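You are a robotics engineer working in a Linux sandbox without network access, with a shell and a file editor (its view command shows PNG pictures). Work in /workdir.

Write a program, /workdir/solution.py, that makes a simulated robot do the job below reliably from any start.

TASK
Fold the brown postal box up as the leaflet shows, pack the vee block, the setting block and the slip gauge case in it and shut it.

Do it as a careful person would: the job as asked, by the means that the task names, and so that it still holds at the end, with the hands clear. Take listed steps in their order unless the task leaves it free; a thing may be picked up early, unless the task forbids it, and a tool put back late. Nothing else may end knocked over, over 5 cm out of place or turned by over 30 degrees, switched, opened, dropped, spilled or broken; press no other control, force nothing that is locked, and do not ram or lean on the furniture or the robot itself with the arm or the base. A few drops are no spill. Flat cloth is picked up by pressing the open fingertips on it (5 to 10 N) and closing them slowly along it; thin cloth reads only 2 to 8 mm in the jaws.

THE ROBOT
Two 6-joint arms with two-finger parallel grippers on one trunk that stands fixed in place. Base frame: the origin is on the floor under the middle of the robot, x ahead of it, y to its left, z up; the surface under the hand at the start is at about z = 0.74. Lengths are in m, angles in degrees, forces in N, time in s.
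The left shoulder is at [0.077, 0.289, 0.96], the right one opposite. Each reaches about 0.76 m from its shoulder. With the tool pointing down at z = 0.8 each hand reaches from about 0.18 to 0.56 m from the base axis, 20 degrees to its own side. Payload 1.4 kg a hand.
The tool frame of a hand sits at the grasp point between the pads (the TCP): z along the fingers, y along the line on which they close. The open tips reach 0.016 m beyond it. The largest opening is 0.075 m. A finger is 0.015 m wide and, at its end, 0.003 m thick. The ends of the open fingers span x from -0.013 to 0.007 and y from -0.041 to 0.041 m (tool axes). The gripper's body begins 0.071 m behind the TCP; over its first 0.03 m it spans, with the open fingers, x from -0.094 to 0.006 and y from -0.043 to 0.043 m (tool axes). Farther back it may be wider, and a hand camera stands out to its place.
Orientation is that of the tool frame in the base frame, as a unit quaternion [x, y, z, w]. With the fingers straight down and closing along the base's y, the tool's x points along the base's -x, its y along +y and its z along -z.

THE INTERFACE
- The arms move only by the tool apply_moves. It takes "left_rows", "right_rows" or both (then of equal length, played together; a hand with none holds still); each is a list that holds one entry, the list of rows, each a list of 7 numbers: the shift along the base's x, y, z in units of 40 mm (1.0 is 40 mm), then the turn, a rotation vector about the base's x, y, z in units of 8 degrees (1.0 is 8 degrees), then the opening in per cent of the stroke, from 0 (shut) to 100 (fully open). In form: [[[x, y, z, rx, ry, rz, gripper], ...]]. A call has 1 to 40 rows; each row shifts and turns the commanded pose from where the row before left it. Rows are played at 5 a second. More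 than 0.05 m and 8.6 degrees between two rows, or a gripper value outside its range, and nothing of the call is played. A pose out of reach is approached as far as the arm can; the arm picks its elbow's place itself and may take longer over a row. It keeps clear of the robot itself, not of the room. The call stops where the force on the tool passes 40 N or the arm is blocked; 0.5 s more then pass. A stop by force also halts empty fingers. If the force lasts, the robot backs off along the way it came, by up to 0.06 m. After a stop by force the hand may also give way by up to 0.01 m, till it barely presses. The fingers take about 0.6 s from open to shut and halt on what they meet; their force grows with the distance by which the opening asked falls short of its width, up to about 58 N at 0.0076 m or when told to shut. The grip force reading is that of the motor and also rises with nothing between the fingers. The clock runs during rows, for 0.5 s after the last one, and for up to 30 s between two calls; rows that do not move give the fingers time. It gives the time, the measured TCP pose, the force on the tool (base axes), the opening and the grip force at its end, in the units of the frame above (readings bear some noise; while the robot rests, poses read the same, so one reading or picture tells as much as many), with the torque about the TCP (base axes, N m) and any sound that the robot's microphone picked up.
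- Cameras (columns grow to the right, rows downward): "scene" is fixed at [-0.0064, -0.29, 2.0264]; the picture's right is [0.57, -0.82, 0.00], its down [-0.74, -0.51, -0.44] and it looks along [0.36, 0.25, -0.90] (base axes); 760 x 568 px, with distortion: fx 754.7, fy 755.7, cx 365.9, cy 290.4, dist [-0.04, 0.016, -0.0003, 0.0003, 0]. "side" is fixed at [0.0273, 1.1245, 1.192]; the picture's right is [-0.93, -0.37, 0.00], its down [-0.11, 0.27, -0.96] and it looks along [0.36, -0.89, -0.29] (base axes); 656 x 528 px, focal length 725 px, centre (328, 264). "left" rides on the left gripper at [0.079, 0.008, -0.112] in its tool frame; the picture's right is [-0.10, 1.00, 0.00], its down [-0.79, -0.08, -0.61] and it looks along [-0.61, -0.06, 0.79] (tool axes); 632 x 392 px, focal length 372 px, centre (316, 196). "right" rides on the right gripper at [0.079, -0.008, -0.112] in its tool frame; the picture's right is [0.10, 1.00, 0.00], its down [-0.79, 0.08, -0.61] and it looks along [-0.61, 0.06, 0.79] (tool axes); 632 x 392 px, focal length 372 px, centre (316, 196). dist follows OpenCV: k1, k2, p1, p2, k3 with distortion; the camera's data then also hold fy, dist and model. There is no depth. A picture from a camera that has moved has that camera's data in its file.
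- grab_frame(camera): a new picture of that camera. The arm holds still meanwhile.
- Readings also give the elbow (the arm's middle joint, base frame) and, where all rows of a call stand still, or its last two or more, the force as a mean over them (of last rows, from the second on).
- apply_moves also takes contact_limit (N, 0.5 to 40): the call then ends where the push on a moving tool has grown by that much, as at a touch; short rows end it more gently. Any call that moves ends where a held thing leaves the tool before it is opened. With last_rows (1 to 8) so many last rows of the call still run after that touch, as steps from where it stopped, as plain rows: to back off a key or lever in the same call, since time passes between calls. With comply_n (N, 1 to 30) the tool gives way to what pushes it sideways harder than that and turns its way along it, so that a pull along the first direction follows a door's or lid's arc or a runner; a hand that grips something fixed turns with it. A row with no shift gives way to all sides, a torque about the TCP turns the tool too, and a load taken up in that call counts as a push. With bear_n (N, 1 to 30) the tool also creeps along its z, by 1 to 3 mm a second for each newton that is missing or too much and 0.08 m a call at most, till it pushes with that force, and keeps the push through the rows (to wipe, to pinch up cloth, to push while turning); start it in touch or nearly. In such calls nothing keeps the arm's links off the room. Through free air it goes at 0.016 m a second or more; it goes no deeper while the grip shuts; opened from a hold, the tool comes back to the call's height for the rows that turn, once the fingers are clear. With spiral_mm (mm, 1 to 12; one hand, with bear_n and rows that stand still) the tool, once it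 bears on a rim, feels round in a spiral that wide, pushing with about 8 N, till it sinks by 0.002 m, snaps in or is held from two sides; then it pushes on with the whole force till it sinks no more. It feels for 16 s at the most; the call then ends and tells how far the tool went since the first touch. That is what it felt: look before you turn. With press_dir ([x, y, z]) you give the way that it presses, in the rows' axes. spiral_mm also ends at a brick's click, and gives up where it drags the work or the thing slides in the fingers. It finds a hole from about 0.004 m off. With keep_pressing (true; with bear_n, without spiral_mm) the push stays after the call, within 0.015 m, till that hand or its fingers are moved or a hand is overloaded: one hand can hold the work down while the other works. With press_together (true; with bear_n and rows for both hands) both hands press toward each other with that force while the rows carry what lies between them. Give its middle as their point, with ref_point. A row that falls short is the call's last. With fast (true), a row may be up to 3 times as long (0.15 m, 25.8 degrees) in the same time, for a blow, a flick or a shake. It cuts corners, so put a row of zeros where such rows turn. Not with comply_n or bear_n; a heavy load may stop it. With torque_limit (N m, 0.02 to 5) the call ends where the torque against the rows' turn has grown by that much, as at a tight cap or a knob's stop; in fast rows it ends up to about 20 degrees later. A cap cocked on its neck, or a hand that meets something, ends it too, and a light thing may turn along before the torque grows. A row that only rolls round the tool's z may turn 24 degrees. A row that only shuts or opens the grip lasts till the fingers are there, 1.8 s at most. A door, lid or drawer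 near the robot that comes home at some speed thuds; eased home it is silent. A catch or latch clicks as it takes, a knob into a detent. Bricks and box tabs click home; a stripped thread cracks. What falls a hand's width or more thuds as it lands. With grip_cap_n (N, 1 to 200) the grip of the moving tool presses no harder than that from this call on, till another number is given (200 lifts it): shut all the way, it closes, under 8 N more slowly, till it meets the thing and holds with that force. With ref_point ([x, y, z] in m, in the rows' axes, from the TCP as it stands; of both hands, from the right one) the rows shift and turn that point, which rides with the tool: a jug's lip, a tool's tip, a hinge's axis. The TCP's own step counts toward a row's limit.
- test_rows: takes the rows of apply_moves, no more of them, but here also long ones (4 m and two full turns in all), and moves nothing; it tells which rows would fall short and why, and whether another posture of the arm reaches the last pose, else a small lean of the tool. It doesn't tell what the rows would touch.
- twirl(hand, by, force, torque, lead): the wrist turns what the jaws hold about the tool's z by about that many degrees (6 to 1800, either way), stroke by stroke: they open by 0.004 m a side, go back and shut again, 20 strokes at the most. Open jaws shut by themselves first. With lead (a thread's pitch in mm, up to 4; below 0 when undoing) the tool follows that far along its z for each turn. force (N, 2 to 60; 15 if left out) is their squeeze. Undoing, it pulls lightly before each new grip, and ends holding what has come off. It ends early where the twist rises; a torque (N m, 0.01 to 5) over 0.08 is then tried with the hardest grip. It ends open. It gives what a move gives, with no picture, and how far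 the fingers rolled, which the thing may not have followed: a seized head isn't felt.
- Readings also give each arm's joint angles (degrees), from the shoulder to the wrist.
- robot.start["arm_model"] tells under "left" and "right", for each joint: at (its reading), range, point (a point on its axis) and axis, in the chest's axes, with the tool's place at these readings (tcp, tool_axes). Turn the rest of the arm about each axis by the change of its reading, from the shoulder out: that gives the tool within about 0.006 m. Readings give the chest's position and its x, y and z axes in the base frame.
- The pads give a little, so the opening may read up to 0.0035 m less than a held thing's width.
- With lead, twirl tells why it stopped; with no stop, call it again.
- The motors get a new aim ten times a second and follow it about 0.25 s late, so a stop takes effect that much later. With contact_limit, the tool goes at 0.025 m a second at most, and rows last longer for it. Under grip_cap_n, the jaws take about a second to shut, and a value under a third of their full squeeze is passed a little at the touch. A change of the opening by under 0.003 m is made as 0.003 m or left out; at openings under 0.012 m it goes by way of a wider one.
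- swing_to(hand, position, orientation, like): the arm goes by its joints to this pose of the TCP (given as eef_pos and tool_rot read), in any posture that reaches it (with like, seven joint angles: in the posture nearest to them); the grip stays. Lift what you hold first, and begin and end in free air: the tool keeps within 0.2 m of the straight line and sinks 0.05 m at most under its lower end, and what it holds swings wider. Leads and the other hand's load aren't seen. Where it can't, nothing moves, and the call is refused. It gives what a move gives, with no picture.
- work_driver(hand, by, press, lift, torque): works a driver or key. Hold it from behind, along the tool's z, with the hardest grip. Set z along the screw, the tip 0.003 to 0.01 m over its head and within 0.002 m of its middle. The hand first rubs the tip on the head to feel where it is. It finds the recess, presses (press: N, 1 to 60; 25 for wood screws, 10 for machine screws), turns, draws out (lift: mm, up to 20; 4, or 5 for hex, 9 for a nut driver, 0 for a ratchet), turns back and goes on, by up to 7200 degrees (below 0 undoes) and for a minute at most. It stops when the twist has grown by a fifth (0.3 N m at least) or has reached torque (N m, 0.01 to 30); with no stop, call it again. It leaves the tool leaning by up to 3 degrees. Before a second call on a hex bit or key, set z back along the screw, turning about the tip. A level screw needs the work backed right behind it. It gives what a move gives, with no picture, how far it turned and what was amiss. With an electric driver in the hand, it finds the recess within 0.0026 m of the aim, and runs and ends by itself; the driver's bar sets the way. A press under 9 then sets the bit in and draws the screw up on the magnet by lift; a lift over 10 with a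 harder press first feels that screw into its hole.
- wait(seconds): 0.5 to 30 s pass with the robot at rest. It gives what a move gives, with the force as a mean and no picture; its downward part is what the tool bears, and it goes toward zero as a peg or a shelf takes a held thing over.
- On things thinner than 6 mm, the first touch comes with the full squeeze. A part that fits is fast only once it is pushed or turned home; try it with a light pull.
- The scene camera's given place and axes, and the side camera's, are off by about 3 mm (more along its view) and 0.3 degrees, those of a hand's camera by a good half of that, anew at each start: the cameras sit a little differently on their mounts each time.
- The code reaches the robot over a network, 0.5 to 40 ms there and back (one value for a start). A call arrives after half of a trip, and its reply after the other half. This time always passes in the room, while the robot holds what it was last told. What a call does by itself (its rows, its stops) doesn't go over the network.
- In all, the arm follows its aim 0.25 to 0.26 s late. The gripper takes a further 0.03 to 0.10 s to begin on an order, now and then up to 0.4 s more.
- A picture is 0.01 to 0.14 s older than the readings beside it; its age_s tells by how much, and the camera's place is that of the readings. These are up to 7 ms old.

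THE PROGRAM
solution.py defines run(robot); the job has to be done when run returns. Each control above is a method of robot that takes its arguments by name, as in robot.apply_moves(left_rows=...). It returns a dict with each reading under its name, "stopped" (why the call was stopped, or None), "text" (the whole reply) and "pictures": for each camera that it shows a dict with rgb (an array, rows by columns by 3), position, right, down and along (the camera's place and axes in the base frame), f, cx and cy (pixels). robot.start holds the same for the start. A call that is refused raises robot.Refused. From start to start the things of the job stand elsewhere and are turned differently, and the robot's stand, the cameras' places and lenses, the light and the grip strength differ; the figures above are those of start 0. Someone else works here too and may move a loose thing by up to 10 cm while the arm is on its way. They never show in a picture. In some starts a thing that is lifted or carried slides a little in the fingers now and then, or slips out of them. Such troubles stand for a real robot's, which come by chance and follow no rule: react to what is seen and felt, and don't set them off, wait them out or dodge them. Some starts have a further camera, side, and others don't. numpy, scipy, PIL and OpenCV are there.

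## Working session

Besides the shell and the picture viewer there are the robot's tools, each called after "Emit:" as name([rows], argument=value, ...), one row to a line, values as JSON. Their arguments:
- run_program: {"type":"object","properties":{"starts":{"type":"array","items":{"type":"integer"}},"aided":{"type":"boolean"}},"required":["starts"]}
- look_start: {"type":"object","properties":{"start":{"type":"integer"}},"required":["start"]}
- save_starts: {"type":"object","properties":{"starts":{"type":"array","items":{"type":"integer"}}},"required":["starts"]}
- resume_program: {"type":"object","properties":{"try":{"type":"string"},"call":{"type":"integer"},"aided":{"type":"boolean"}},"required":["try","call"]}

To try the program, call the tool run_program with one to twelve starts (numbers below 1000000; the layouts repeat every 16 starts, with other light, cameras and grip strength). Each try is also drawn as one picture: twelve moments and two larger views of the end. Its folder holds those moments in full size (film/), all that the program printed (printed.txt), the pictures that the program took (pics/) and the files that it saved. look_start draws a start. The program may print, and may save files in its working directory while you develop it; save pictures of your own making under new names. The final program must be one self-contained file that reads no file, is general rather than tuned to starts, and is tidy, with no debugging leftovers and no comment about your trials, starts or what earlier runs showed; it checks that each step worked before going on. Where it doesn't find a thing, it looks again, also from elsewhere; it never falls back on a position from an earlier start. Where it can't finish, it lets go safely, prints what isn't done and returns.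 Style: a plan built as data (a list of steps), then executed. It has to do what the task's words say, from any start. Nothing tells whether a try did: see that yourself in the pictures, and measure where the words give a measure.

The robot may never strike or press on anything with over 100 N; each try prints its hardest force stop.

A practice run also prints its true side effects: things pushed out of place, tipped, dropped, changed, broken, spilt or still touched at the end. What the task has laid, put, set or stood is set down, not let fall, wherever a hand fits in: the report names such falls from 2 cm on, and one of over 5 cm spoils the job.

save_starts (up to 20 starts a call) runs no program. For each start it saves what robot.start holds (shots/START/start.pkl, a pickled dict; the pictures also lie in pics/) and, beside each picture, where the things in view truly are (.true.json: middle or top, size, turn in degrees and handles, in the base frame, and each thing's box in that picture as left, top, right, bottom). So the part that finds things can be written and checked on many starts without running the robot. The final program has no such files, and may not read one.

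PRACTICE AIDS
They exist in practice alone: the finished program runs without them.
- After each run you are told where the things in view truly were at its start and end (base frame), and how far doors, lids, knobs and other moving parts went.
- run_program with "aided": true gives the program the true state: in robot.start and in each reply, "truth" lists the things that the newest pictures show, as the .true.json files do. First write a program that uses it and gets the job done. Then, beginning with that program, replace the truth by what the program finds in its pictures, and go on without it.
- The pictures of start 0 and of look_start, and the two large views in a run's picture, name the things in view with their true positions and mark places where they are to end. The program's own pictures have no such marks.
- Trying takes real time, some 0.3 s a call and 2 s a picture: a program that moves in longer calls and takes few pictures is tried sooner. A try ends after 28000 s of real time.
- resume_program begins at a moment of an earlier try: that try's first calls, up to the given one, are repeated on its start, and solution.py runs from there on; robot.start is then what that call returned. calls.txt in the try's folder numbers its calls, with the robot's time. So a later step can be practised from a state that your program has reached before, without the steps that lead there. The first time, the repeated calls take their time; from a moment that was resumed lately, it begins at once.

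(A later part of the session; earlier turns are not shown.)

```bash
cd /workdir && ls && ls dev && wc -l dev/*.py && cat solution.py
```

```text
dev
geo.py
pics
runs
shots
solution.py
start0
util.py
v
__pycache__
cal15.pk
core.py
feas.py
ident.py
maps.py
mock.py
model.py
mont.py
motion.py
moves.py
old
replay.py
shape.py
vision.py
xp.py
  136 dev/core.py
   14 dev/feas.py
   41 dev/ident.py
   14 dev/maps.py
   40 dev/mock.py
  113 dev/model.py
   18 dev/mont.py
  334 dev/motion.py
  262 dev/moves.py
   10 dev/replay.py
   49 dev/shape.py
  272 dev/vision.py
  112 dev/xp.py
 1415 total
import sys; sys.path.insert(0,'/workdir/dev')
from xp import *
def run(robot):
    b=resume(robot,'051_start15/state_426.2.pk'); A=b.world.angles; b.st('start')
    b.do('press',presses((0,-68,42),25))
    slide(b,.39,.05,0)
    P=pins(list(product((-30,0,30),(-35,-10))),best=(0,-10),force=14,lean=22)
    b.do('hoist',hoists(),P,guess=ajar(47)); b.save()
    for n in ('wing-','wing+','flap'):
        b.do('roll',rolls(n,A()),P if n!='flap' else None,guess={n:70},looks=('top',),angles=ajar(0))
        b.do('squeeze',squeezes(n,A()),P,guess={n:95},looks=('top',),angles=ajar(0)); b.save()
```

```bash
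cd /workdir && cat dev/core.py dev/model.py dev/shape.py
```

```text
import math
import re
from itertools import product
from typing import NamedTuple

import cv2
import numpy as np
from scipy.sparse.csgraph import dijkstra
from scipy.spatial.distance import cdist
from scipy.spatial.transform import Rotation
from scipy.ndimage import map_coordinates

HANDS = ('left', 'right')
TABLE_Z = 0.74
CARD = 0.003
TIP = 0.016
STROKE = 0.075
UP = np.array([0.0, 0.0, 1.0])
DOWN = np.diag([-1.0, 1.0, -1.0])
rad, deg = np.radians, np.degrees


def spin(vector):
    angle = math.hypot(*vector) + 1e-12
    K = cross_matrix(vector) / angle
    return np.eye(3) + math.sin(angle) * K + (1 - math.cos(angle)) * K @ K


def unspin(R):
    return Rotation.from_matrix(R).as_rotvec()


def about(axis, degrees):
    return spin(np.array(axis, float) * rad(degrees))


def Rx(d): return about((1, 0, 0), d)
def Ry(d): return about((0, 1, 0), d)
def Rz(d): return about((0, 0, 1), d)


def unit(v):
    v = np.asarray(v, float)
    return v / np.maximum(np.linalg.norm(v, axis=-1, keepdims=True), 1e-12)


def wrap(a):
    return (a + np.pi) % (2 * np.pi) - np.pi


def orthonormal(R):
    u, _, vt = np.linalg.svd(R)
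    return u @ vt


def cross_matrix(a):
    return np.array([[0, -a[2], a[1]], [a[2], 0, -a[0]], [-a[1], a[0], 0]])


def other(hand):
    return HANDS[1 - HANDS.index(hand)]


class Trouble(Exception):
    """A step did not work."""


class Chain:
    """Kinematics of one arm."""

    def __init__(self, model, chest):
        self.used = [i for i, r in enumerate(model['range']) if r[1] > r[0]]
        self.q0 = rad(np.array(model['at'])[self.used])
        self.limits = rad(np.array(model['range'])[self.used])
        self.points = np.array(model['point'])[self.used] + chest
        self.axes = unit(np.array(model['axis'])[self.used])
        self.p0 = np.array(model['tcp']) + chest
        self.R0 = orthonormal(np.array(model['tool_axes']).T)
        self.K = np.array([cross_matrix(a) for a in self.axes])
        self.KK = self.K @ self.K
        a, b = self.axes[4], self.axes[5]
        s = np.linalg.lstsq(np.c_[a, -b], self.points[5] - self.points[4], rcond=None)[0]
        wrist = self.points[5] + s[1] * b
        self.wrist = self.R0.T @ (wrist - self.p0)
        self.foot = self.points[0] * [1, 1, 0]
        side = unit(self.axes[1] * [1, 1, 0])
        out = np.cross(side, UP)
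        flat = lambda p: complex((p - self.foot) @ out, p[2])
        self.shoulder = flat(self.points[1])
        self.links = np.diff([flat(p) for p in (*self.points[1:4], wrist)])
        self.azimuth0 = np.arctan2(out[1], out[0])
        self.bend0 = np.arcsin(self.R0[:, 2] @ side)
        along = unit(self.R0[:, 2] - side * (self.R0[:, 2] @ side))
        self.pitch0 = np.arctan2(along[2], along @ out)
        hinge = np.cross(along, side)
        self.roll0 = np.arctan2(hinge @ self.R0[:, 1], hinge @ self.R0[:, 0])
        self.signs = np.sign([self.axes[0, 2], -1, -self.axes[2] @ side, -self.axes[3] @ side,
                              self.axes[4] @ hinge, -self.axes[5] @ self.R0[:, 2]])

    def forward(self, q):
        """Tool place and axes, and each joint's point and axis, for rows of joint angles."""
        q = np.asarray(q, float)
        R = np.broadcast_to(np.eye(3), q.shape[:-1] + (3, 3))
        t = np.zeros(q.shape[:-1] + (3,))
        points, axes = [], []
        for i in range(6):
            points.append(R @ self.points[i] + t)
            axes.append(R @ self.axes[i])
            d = (q[..., i] - self.q0[i])[..., None, None]
            R = R @ (np.eye(3) + np.sin(d) * self.K[i] + (1 - np.cos(d)) * self.KK[i])
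            t = points[-1] - R @ self.points[i]
        return R @ self.p0 + t, R @ self.R0, np.stack(points, -2), np.stack(axes, -2)

    def inverse(self, p, R):
        """Elbow-up joint angles for rows of poses, and how far each lies beyond the arm's length."""
        wrist = p + R @ self.wrist
        azimuth = np.arctan2(wrist[..., 1] - self.foot[1], wrist[..., 0] - self.foot[0])
        out = np.stack([np.cos(azimuth), np.sin(azimuth), 0 * azimuth], -1)
        side = np.cross(UP, out)
        z = R[..., :, 2]
        lean = np.clip((z * side).sum(-1), -1, 1)
        along = unit(z - side * lean[..., None])
        pitch = wrap(np.arctan2(along[..., 2], (along * out).sum(-1)) - self.pitch0)
        hinge = np.cross(along, side)
        roll = np.arctan2((hinge * R[..., :, 1]).sum(-1), (hinge * R[..., :, 0]).sum(-1))
        span = (((wrist - self.foot) * out).sum(-1) + 1j * wrist[..., 2]
                - self.links[2] * np.exp(1j * pitch) - self.shoulder)
        a, b = np.abs(self.links[:2])
        d = np.clip(np.abs(span), abs(a - b) + 1e-4, a + b - 1e-6)
        upper = np.angle(span) + np.arccos((a * a + d * d - b * b) / (2 * a * d))
        fore = np.angle(span) - np.arccos((b * b + d * d - a * a) / (2 * b * d))
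        upper, fore = wrap(upper - np.angle(self.links[0])), wrap(fore - np.angle(self.links[1]))
        change = np.stack([azimuth - self.azimuth0, upper, fore - upper, pitch - fore,
                           np.arcsin(lean) - self.bend0, roll - self.roll0], -1)
        middle = self.limits.mean(1)
        return middle + wrap(self.q0 + self.signs * change - middle), np.abs(span) - d
from core import *


def mirrored(half):
    return half + [(-u, v) for u, v in half[::-1]]


def flipped(points):
    return [(-u, v) for u, v in points[::-1]]


# The blank in mm, as it lies flat: u runs across it, v towards the lid. name: (parent, crease, outline)
PANELS = {
    'base': (None, None, mirrored([(81.5, -71.5), (81.5, 71.5)])),
    'front': ('base', ((81.5, -71.5), (-81.5, -71.5)), mirrored([(81.5, -109.7), (81.5, -71.5)])),
    'top': ('front', ((79, -109.7), (-79, -109.7)), mirrored([(79, -116.4), (79, -109.7)])),
    'inner': ('top', ((79, -116.4), (-79, -116.4)),
              mirrored([(28, -152), (30, -155), (60, -155), (62, -152), (77, -152), (79, -116.4)])),
    'back': ('base', ((-81.5, 71.5), (81.5, 71.5)), mirrored([(81.5, 71.5), (81.5, 109.5)])),
    'lid': ('back', ((-77, 109.5), (77, 109.5)), mirrored([(77, 109.5), (77, 114), (77, 238), (77, 242.8)])),
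    'flap': ('lid', ((-72, 242.8), (72, 242.8)), mirrored([(72, 242.8), (61, 273)])),
}
for _name, _parent, _crease, _outline in (
        ('side', 'base', [(81.5, 68.1), (81.5, -68.1)], [(81.5, -68.1), (119.7, -68.1), (119.7, 68.1), (81.5, 68.1)]),
        ('front ear', 'side+', [(118, -68.1), (84.5, -68.1)],
         [(84.5, -68.1), (84.5, -117), (108, -117), (118, -97), (118, -68.1)]),
        ('back ear', 'side+', [(84.5, 68.1), (118, 68.1)],
         [(84.5, 68.1), (118, 68.1), (118, 96), (109, 115.3), (84.5, 115.3)]),
        ('wing', 'lid', [(77, 238), (77, 114)],
         [(77, 114), (85, 119), (95, 129), (102, 139), (107, 150), (107, 226), (77, 238)])):
    PANELS[_name + '+'] = (_parent, _crease, _outline)
    PANELS[_name + '-'] = (_parent.replace('+', '-'), flipped(_crease), flipped(_outline))
SLOTS = [[(27, -62.8), (63, -62.8), (63, -66.8), (27, -66.8)], [(-63, -62.8), (-27, -62.8), (-27, -66.8), (-63, -66.8)]]
CREASES = [name for name in PANELS if name != 'base']
NAMES = list(PANELS)


def on_blank(points):
    points = np.array(points, float) / 1000
    return np.concatenate([points, np.full(points.shape[:-1] + (1,), CARD / 2)], -1)


HINGES = {name: (on_blank(PANELS[name][1]).mean(0), unit(np.diff(on_blank(PANELS[name][1]), axis=0)[0]))
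          for name in CREASES}


def panel_frame(name, angles):
    """A panel's turn and shift from the flat blank, in the box's frame."""
    if name == 'base':
        return np.eye(3), np.zeros(3)
    middle, way = HINGES[name]
    turn = about(way, angles.get(name, 0.0))
    R, t = panel_frame(PANELS[name][0], angles)
    return R @ turn, R @ (middle - turn @ middle) + t


def fold(angles):
    return {name: panel_frame(name, angles) for name in NAMES}


def carries(crease, name):
    while name is not None and name != crease:
        name = PANELS[name][0]
    return name is not None


def edge_samples(step=0.004):
    """Points along all edges: place, direction, panel, and the crease they lie on (0 for a cut edge)."""
    rows = []
    for i, name in enumerate(NAMES):
        loops = [PANELS[name][2]] + (SLOTS if name == 'base' else [])
        for loop in map(on_blank, loops):
            for a, b in zip(loop, np.roll(loop, -1, 0)):
                length = np.linalg.norm(b - a)
                if length < 0.0038:
                    continue
                n = max(1, round(length / step))
                for p in a + (b - a) * ((np.arange(n) + 0.5) / n)[:, None]:
                    on = 0
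                    for k, other in enumerate(NAMES[1:], 1):
                        if name in (other, PANELS[other][0]):
                            c, d = on_blank(PANELS[other][1])
                            s = np.clip((p - c) @ (d - c) / ((d - c) @ (d - c)), 0, 1)
                            if np.linalg.norm(c + s * (d - c) - p) < 0.0006:
                                on = k
                    if on in (0, i):
                        rows.append((p, (b - a) / length, i, on))
    return [np.array(column) for column in zip(*rows)]


EDGE_POINT, EDGE_WAY, EDGE_PANEL, EDGE_CREASE = edge_samples()
CARRIES = np.array([[carries(crease, name) for crease in CREASES] for name in NAMES])
HULLS = [cv2.convexHull(on_blank(PANELS[name][2])[:, :2].astype(np.float32))[:, 0].astype(float) for name in NAMES]


def inside(hull, points):
    """How far points lie inside a convex outline (below zero outside)."""
    ways = unit(np.roll(hull, -1, 0) - hull)
    d = points[..., None, :] - hull
    return (ways[:, 0] * d[..., 1] - ways[:, 1] * d[..., 0]).min(-1)


def first_panel(placed, eye, rays):
    """For rays from the eye (box frame): how many ray lengths away the first panel is, and which it is."""
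    nearest, which = np.full(len(rays), np.inf), np.full(len(rays), -1)
    for i, name in enumerate(NAMES):
        R, t = placed[name]
        origin, d = R.T @ (eye - t), rays @ R
        with np.errstate(divide='ignore', invalid='ignore'):
            s = (CARD / 2 + np.sign(origin[2] - CARD / 2) * CARD / 2 - origin[2]) / d[:, 2]
            hit = (s > 0) & (s < nearest) & (inside(HULLS[i], origin[:2] + s[:, None] * d[:, :2]) > 0)
        nearest[hit], which[hit] = s[hit], i
    return nearest, which
from vision import *

# Balls that stand for the hand, in mm: tool x, y, z and radius. A finger's y is counted out from its pad.
FINGER_BALLS = np.array([
    [4, 1.4, 14.5, 1.6], [-3.5, 1.4, 14.5, 1.6], [3, 2.5, 3, 3], [-12, 2.5, 3, 3], [2, 4, -11, 4.5], [-20, 4, -11, 4.5],
    [-1, 7, -26, 7.5], [-16, 7, -26, 7.5], [-31, 7, -28, 7.5], [-4, 13, -46, 12], [-26, 13, -46, 12],
    [-48, 11, -44, 11], [-68, 12, -51, 10], [-86, 12, -55, 10], [-6, 16, -62, 13], [-82, 16, -62, 13]]) / 1000
HAND_BALLS = np.array([
    [-44, 0, -90, 33], [-44, 0, -115, 33], [-44, 0, -140, 35], [-44, 0, -166, 40],
    [-18, 30, -72, 19], [-18, -30, -72, 19], [-70, 30, -72, 19], [-70, -30, -72, 19], [-14, 0, -72, 19],
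    [-74, 0, -72, 19], [0, 0, -114, 10], [20, 0, -114, 10], [40, 0, -114, 11], [60, 0, -114, 12],
    [83, 0, -117, 24]]) / 1000
LINK_RADII = np.array([40, 45, 40, 55, 42, 36, 36, 36, 36, 40, 40]) / 1000
RADII = np.r_[FINGER_BALLS[:, 3], FINGER_BALLS[:, 3], HAND_BALLS[:, 3], LINK_RADII]
HAND_COUNT = len(RADII) - len(LINK_RADII)
BALL_DEPTH = np.r_[TIP - FINGER_BALLS[:, 2], TIP - FINGER_BALLS[:, 2], np.ones(len(HAND_BALLS) + len(LINK_RADII))]
COARSE = (RADII > 0.005) | (BALL_DEPTH < 0.002)
CHEST = np.array([[-0.15, -0.42, 0.75], [0.17, 0.42, 0.825]])


def arm_balls(chain, posture, opening):
    """Centres of balls that cover an arm, for rows of postures: fingers, hand, wrist, links."""
    p, R, points, axes = posture
    spread = np.broadcast_to(opening, p.shape[:-1])[..., None, None] * np.array([0, 0.5, 0])
    finger = FINGER_BALLS[:, :3] + spread
    local = np.concatenate([finger, finger * [1, -1, 1], HAND_BALLS[:, :3] + 0 * spread], -2)
    shoulder, elbow, knuckle = points[..., 1, :], points[..., 2, :], points[..., 3, :]
    wrist = p + R @ chain.wrist
    fore = knuckle - elbow
    crook = np.cross(unit(fore), axes[..., 1, :]) * 0.06
    links = [(wrist + knuckle) / 2, knuckle, wrist + unit(points[..., 4, :] - wrist) * 0.055, elbow]
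    links += [elbow + s * fore + (1 - s) * crook for s in (0.2, 0.35, 0.5, 0.65, 0.8)]
    links += [shoulder + s * (elbow - shoulder) for s in (0.4, 0.7)]
    return np.concatenate([p[..., None, :] + local @ np.swapaxes(R, -1, -2), np.stack(links, -2)], -2)


def panel_gaps(placed, centres, names=NAMES):
    """How far points (box frame) are from the nearest of these panels."""
    gap = np.full(centres.shape[:-1], np.inf)
    for name in names:
        R, t = placed[name]
        local = (centres - t) @ R
        gap = np.minimum(gap, np.hypot(np.maximum(-inside(HULLS[NAMES.index(name)], local[..., :2]), 0),
                                       np.maximum(np.abs(local[..., 2] - CARD / 2) - CARD / 2, 0)))
    return gap


def block_gaps(corners, points):
    return np.linalg.norm(np.maximum(np.maximum(corners[0] - points, points - corners[1]), 0), axis=-1)
```

```bash
cd /workdir && cat dev/motion.py
```

```text
from shape import *

LAG = rad([0.35, 1.1, 0.8, 0.7, 0.75, 0.65])
STIFFNESS = np.array([80.0, 80, 80, 10, 10, 10])
ROOMY = 16


class Key(NamedTuple):
    """A pose on a hand's way: the point between the fingertips, the tool's axes, and how to get there."""
    tip: np.ndarray
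    R: np.ndarray
    opening: float
    push: np.ndarray = np.zeros(3)
    twist: np.ndarray = np.zeros(3)
    pace: float = 1.0
    pause: int = 0
    note: str = ''
    squeeze: float = 30.0

    def within(self, frame):
        R, t = frame
        return self._replace(tip=R @ self.tip + t, R=R @ self.R, push=R @ self.push, twist=R @ self.twist)

    def but(self, opening=None, back=0.0, shift=(0, 0, 0), **changes):
        """A plain key near this one; lengths in mm."""
        return Key(self.tip + (np.array(shift) - back * self.R[:, 2]) / 1000, self.R,
                   self.opening if opening is None else opening / 1000, **changes)


def columns(keys, *fields):
    return [np.array([getattr(key, field) for key in keys]) for field in fields]


class Arm:
    def __init__(self, name, start):
        self.name = name
        self.chain = Chain(start['arm_model'][name], np.array(start['chest position']))
        self.read(start)
        self.forget()

    def read(self, reply):
        coarse = rad(np.array(reply[self.name + '_joint angles'])[self.chain.used])
        p, R, points, axes = self.chain.forward(coarse)
        J = np.cross(axes, p - points).T
        miss = np.array(reply[self.name + '_eef_pos']) - p
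        self.q = coarse + J.T @ np.linalg.solve(J @ J.T + 0.01 * np.eye(3), miss)
        self.opening = reply[self.name + '_gripper_width']
        self.force = np.array(reply[self.name + '_ft_force'])

    def forget(self):
        """Take the measured pose for the commanded one."""
        self.goal, self.command, self.grip = self.q, self.chain.forward(self.q)[:2], self.opening
        self.lag, self.key = np.zeros(6), None

    def push(self):
        """The force of the fingertips, from how far the joints have given way."""
        p, R, points, axes = self.chain.forward(self.q)
        give = np.cross(axes, p + TIP * R[:, 2] - points) / STIFFNESS[:, None]
        return np.linalg.lstsq(give, self.goal - self.q, rcond=None)[0]

    def friction(self, q):
        p, R, points, axes = self.chain.forward(q)
        masses = np.vstack([points[2:], p + R @ [-0.04, 0, -0.09]]) - points[1]
        load = [12.5, 7.25, 2.25, 4, 6] @ np.cross(masses, UP) @ axes[1]
        return LAG * [1, 0.55 + abs(load) / 14, 1, 1, 1, 1]

    def row(self, q, opening, longest):
        """The row that brings the joints to q in spite of their friction."""
        self.lag = np.clip(self.lag + (q - self.goal) / rad(0.2), -1, 1) if (q != self.goal).any() else self.lag
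        p, R = self.chain.forward(np.clip(q + self.lag * self.friction(q), *(self.chain.limits + [0.02, -0.02]).T))[:2]
        shift, turn = p - self.command[0], deg(unspin(R @ self.command[1].T))
        shift *= min(1, longest * 0.049 / (np.linalg.norm(shift) + 1e-12))
        turn *= min(1, longest * 8.5 / (np.linalg.norm(turn) + 1e-12))
        self.goal, self.grip = q, opening
        self.command = (self.command[0] + shift, spin(rad(turn)) @ self.command[1])
        return [*(shift / 0.04).tolist(), *(turn / 8).tolist(), float(np.clip(opening / STROKE * 100, 0, 100))]


class Body:
    """Moves the arms to true poses, allowing for the errors of their readings and the softness of their joints."""

    def __init__(self, robot):
        self.robot = robot
        self.arms = {hand: Arm(hand, robot.start) for hand in HANDS}
        self.world = World({hand: arm.chain for hand, arm in self.arms.items()})
        self.casts, self.blocks, self.load = {}, {}, None
        self.reply = robot.start

    def take(self, reply):
        self.reply = reply
        for arm in self.arms.values():
            arm.read(reply)

    def view(self, camera):
        picture = self.robot.grab_frame(camera=camera)
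        self.truth = picture.get('truth')
        arm = self.arms.get(camera)
        view = View(camera, picture['pictures'][camera], arm and arm.q, arm and arm.opening, self.casts.get(camera))
        self.casts[camera] = view.cast
        return view

    def key_at(self, hand, q):
        p, R = self.world.arm(hand, q)[:2]
        return Key(p + TIP * R[:, 2], R, self.arms[hand].grip)

    def measured(self, hand):
        return self.key_at(hand, self.arms[hand].q)

    def wanted(self, hand):
        return self.arms[hand].key or self.key_at(hand, self.arms[hand].goal)

    def readings(self, hand, tip, R):
        """The joint readings at true poses, and how far each lies beyond the arm's length."""
        turn, shift = self.world.foot(hand)
        q, over = self.arms[hand].chain.inverse((tip - TIP * R[..., 2] - shift) @ turn, turn.T @ R)
        return q - self.world.joint_error(hand), over

    def solve(self, hand, tip, R, push=None, twist=None):
        """Joint angles to ask for, and by how many degrees they keep within their ranges."""
        chain = self.arms[hand].chain
        asked, over = self.readings(hand, tip, R)
        if push is not None:
            points, axes = self.world.arm(hand, asked)[2:]
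            moments = np.cross(tip[..., None, :] - points, push[..., None, :]) + twist[..., None, :]
            asked = asked + (moments * axes).sum(-1) / STIFFNESS
        margin = deg(np.minimum(asked - chain.limits[:, 0], chain.limits[:, 1] - asked)) - [0, 0, 18, 0, 0, 0]
        return asked, np.where(over > 1e-5, -20 - 1000 * over, margin.min(-1) - 2)

    def joints(self, hand, keys):
        return self.solve(hand, *columns(keys, 'tip', 'R', 'push', 'twist'))

    def balls(self, hand, q=None, opening=None):
        arm = self.arms[hand]
        q, opening = (arm.q, arm.opening) if q is None else (q, opening)
        return arm_balls(arm.chain, self.world.arm(hand, q), opening)

    def told_balls(self, hand, q, opening):
        """The arm as the robot's own guard against collisions sees it."""
        chain = self.arms[hand].chain
        return arm_balls(chain, chain.forward(q), opening)

    def claim(self, hand):
        """The room that an arm takes now."""
        return np.stack([self.balls(hand), self.told_balls(hand, self.arms[hand].goal, self.arms[hand].grip)])

    def gaps(self, hand, asked, opening, partner=None, centres=None, box=None, touch=None):
        """Room to spare, in mm, for each row of joint angles. The fingers may meet the panels in `touch`."""
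        told = self.told_balls(hand, asked, opening)
        centres = self.balls(hand, asked, opening) if centres is None else centres
        column = self.arms[hand].chain.foot + [[0, 0, 0.8], [0, 0, 1.0]]
        (Rb, tb), placed = box or (self.world.box(), fold(self.world.angles()))
        far = BALL_DEPTH > (0 if touch is None else 0.05)
        apart, radii = centres[:, far], RADII[far]
        gaps = {'table': apart[..., 2] - radii - TABLE_Z + 0.002,
                'box': panel_gaps(placed, (apart - tb) @ Rb) - radii + 0.004,
                'chest': np.minimum(block_gaps(CHEST, told) - 0.021, block_gaps(CHEST, centres) - 0.005) - RADII,
                'shoulder': (block_gaps(column, told) - RADII)[:, :HAND_COUNT] - 0.075,
                'upper arm': np.linalg.norm(told[:, HAND_COUNT - 1, None] - told[:, -2:], axis=-1) - 0.085}
        if touch is not None:
            near = ~far & (BALL_DEPTH > 0.005)
            others = [name for name in NAMES if name not in touch]
            gaps['fingers'] = 3 * (panel_gaps(placed, (centres[:, near] - tb) @ Rb, others) - RADII[near])
        for name, (R, t, corners) in self.blocks.items():
            gaps[name] = block_gaps(corners, (centres - t) @ R) - RADII - 0.003
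        if partner is not None:
            gaps['other arm'] = arm_gaps(centres, told, partner)[:, None]
        return {name: 1000 * gap.min(-1) for name, gap in gaps.items()}

    def play(self, ways, **options):
        """Play rows of (joint angles, opening) for one hand or both."""
        count, first = max(len(way) for way in ways.values()), 0
        while first < count:
            rows = {hand + '_rows': [[self.arms[hand].row(*way[min(i, len(way) - 1)], 3 if 'fast' in options else 1)
                                      for i in range(first, min(first + 40, count))]] for hand, way in ways.items()}
            self.take(self.robot.apply_moves(**rows, **options))
            stopped = self.reply['stopped'] or ('a hand fell short' if 'out of reach' in self.reply['text'] else '')
            if stopped:
                for hand in ways:
                    self.arms[hand].forget()
                if self.load or 'left the tool' not in stopped:
                    raise Trouble(stopped)
            row = re.search(r'row (\d+)', stopped)
            first += max(1, int(row[1])) if row else 40

    def follow(self, paths, **options):
        """Go through lists of keys, with both hands in step if there are two lists."""
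        rows = {hand: [self.wanted(hand)] for hand in paths}
        for keys in zip(*paths.values()):
            legs = [(rows[hand][-1], key, unspin(key.R @ rows[hand][-1].R.T)) for hand, key in zip(paths, keys)]
            count = max(math.ceil(max(np.linalg.norm(b.tip - a.tip) / 0.012, deg(np.linalg.norm(turn)) / 5.5,
                                      np.linalg.norm(b.push - a.push) / 3, 0.01) / b.pace) for a, b, turn in legs)
            for hand, (a, b, turn) in zip(paths, legs):
                for s in np.arange(1, count) / count:
                    rows[hand].append(Key(a.tip + s * (b.tip - a.tip), spin(s * turn) @ a.R,
                                          *(x + s * (y - x) for x, y in zip(a[2:5], b[2:5]))))
                rows[hand] += [b] * (1 + max(key.pause for key in keys))
        ways = {}
        for hand, keys in rows.items():
            q, margin = self.joints(hand, keys[1:])
            if margin.min() < -1:
                raise Trouble(f'out of reach of the {hand} hand')
            ways[hand] = [(angles, key.opening) for angles, key in zip(q, keys[1:])]
        self.play(ways, **options)
        for hand, keys in rows.items():
            self.arms[hand].key = keys[-1]

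    def settle(self, hand):
        """Nudge the joints that friction holds off their goals."""
        arm = self.arms[hand]
        for _ in range(2):
            if np.linalg.norm(self.measured(hand).tip - self.key_at(hand, arm.goal).tip) < 0.0015:
                break
            miss = arm.goal - arm.q
            grow = np.where(miss * arm.lag > 0, np.minimum(np.abs(miss) / arm.friction(arm.q), 1), 0)
            arm.lag = np.where(np.abs(miss) > rad(0.12), np.sign(miss) * (1 + grow), 0)
            self.play({hand: [(arm.goal, arm.grip)] * 2})

    def route(self, hand, key):
        """Joint angles at the corners of a free way to the key."""
        arm, partner = self.arms[hand], self.claim(other(hand))
        here, box = self.key_at(hand, arm.goal), (self.world.box(), fold(self.world.angles()))
        opening = max(arm.grip, key.opening)

        def room(q, opening=opening):
            return np.min(list(self.gaps(hand, q, opening, partner, box=box).values()), axis=0)

        side = 1 if hand == 'left' else -1
        vias = [k.but(back=back, shift=shift) for k in (here, key)
                for back, shift in ((40, (0, 0, 20)), (0, (0, 0, 70)), (0, (-30, 0, 150)), (0, (0, 90 * side, 60)))]
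        q, margin = self.joints(hand, [key, *vias, self.home(hand)])
        if margin[0] < -1:
            raise Trouble(f'out of reach of the {hand} hand')
        nodes = np.vstack([arm.goal, q[margin >= -1]])
        chance = np.random.default_rng(0)
        pairs = chance.integers(len(nodes), size=(40, 2))
        nodes = np.vstack([nodes, np.clip(nodes[pairs].mean(1) + chance.normal(0, 0.3, (40, 6)),
                                          *(arm.chain.limits + [0.1, -0.1]).T)])
        ends = room(nodes)
        keep = (ends > ROOMY) | (np.arange(len(nodes)) < 2)
        nodes, ends = nodes[keep], np.minimum(ends[keep] - 2, ROOMY)
        lengths = cdist(nodes, nodes, 'seuclidean', V=[0.3, 0.3, 0.3, 1, 1, 2]) + 0.3
        while True:
            total, before = dijkstra(lengths, indices=1, return_predecessors=True)
            if np.isinf(total[0]):
                raise Trouble(f'no free way for the {hand} hand')
            chain = [0]
            while chain[-1] != 1:
                chain.append(before[chain[-1]])
            for a, b in zip(chain, chain[1:]):
                s = np.linspace(0, 1, 5 + int(lengths[a, b] * 9))
                need = np.minimum(np.minimum(ends[a] + 25 * s, ends[b] + 25 * (1 - s)), ROOMY)
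                if (room(nodes[a] + s[:, None] * (nodes[b] - nodes[a])) < need).any():
                    lengths[a, b] = lengths[b, a] = 0
                    break
            else:
                return nodes[chain]

    def travel(self, hand, key):
        """Go to a key through free air."""
        self.world.reset(self.world.at[hand + ' slack'], 0, SLACK)
        corners, rows = self.route(hand, key), []
        for a, b in zip(corners, corners[1:]):
            p, R = self.arms[hand].chain.forward(np.linspace(a, b, 11))[:2]
            turns = deg(np.linalg.norm(unspin(R[1:] @ R[:-1].transpose(0, 2, 1)), axis=1))
            count = math.ceil(10 * max(np.linalg.norm(np.diff(p, axis=0), axis=1).max() / 0.05, turns.max() / 13)) + 1
            rows += [a + s * (b - a) for s in np.minimum((np.arange(count) + 0.5) / (count - 1 + 1e-9), 1)]
        self.play({hand: [(q, key.opening) for q in rows + rows[-1:]]}, fast=True)
        self.arms[hand].key = key

    @staticmethod
    def home(hand):
        return Key(np.array([0.32, 0.36 if hand == 'left' else -0.36, 0.94]), DOWN, STROKE)

    def rate(self, hand, options, box, touch):
        """The room, in mm or degrees, that a hand has in each way of doing a thing, and the room that it takes."""
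        (Rb, tb), count = box[0], len(options)
        tip, R, opening, push, twist = (np.array([[key[i] for key in keys] for _, keys in options]) for i in range(5))
        tip, R = tip @ Rb.T + tb, Rb @ R
        asked, margin = self.solve(hand, tip, R, push @ Rb.T, twist @ Rb.T)
        room = np.where(np.abs(np.diff(asked[..., 5], axis=1)).max(1, initial=0) < 2.6, margin.min(1), -90)
        claims, self.why = [None] * count, ['joints'] * count
        for i in np.flatnonzero(room > 0):
            centres = self.balls(hand, self.readings(hand, tip[i], R[i])[0], opening[i])
            gaps = {'joints': room[i], **self.gaps(hand, asked[i], opening[i], None, centres, box, touch)}
            self.why[i] = min(gaps, key=lambda name: gaps[name].min())
            room[i] = gaps[self.why[i]].min()
            claims[i] = np.concatenate([centres, self.told_balls(hand, asked[i], opening[i])])
        return room, claims

    def choose(self, options, holds=None, hands=HANDS, frame=None, angles=None, touch=NAMES):
        """The best of several (cost, keys in the box's frame) ways to do one thing, and to hold the box meanwhile."""
        box = (frame or self.world.box(), fold({**self.world.angles(), **(angles or {})}))
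        best = Choice(-np.inf, None, None, None)
        for hand in hands:
            room, claims = self.rate(hand, options, box, touch)
            worth, why = merit(room, [cost for cost, _ in options]), self.why
            order = np.argsort(-worth)
            if not holds or worth.max() <= 0:
                best = max(best, Choice(worth.max(), hand, options[order[0]][1], None, why[order[0]]), key=lambda c: c.merit)
                continue
            own, taken = self.rate(other(hand), holds, box, ())
            free = np.flatnonzero(own > 0)
            held = np.array([[half[-1] for half in np.split(taken[k], 2)] for k in free])
            for i in order[:40 * bool(len(free))]:
                if worth[i] <= max(best.merit, 0):
                    break
                left = np.minimum(own[free], 1000 * arm_gaps(held[:, 0], held[:, 1], claims[i]))
                both = merit(np.minimum(left, room[i]), [options[i][0] + holds[k][0] for k in free])
                if both.max() > best.merit:
                    best = Choice(both.max(), hand, options[i][1], holds[free[both.argmax()]][1], f'{why[i]} {room[i]:.0f} pin {left[both.argmax()]:.0f}')
        return best


class Choice(NamedTuple):
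    merit: float
    hand: str
    keys: list
    hold: list
    why: str = ''


def arm_gaps(centres, told, partner):
    """The room between rows of one arm's postures and all that the other claims, truly and to the robot's guard."""
    gaps = []
    for mine, theirs, spare in zip((centres, told), np.split(partner, 2), (0.008, 0.018)):
        between = cdist(mine[:, COARSE].reshape(-1, 3), theirs[:, COARSE].reshape(-1, 3))
        between = (between - np.tile(RADII[COARSE], len(theirs))).min(1).reshape(len(mine), -1)
        gaps.append((between - RADII[COARSE]).min(1) - spare)
    return np.minimum(*gaps)


def merit(room, cost):
    """Above zero where there is room at all."""
    return np.where(room > 0, 100 + np.minimum(room, ROOMY) - cost, room)
```

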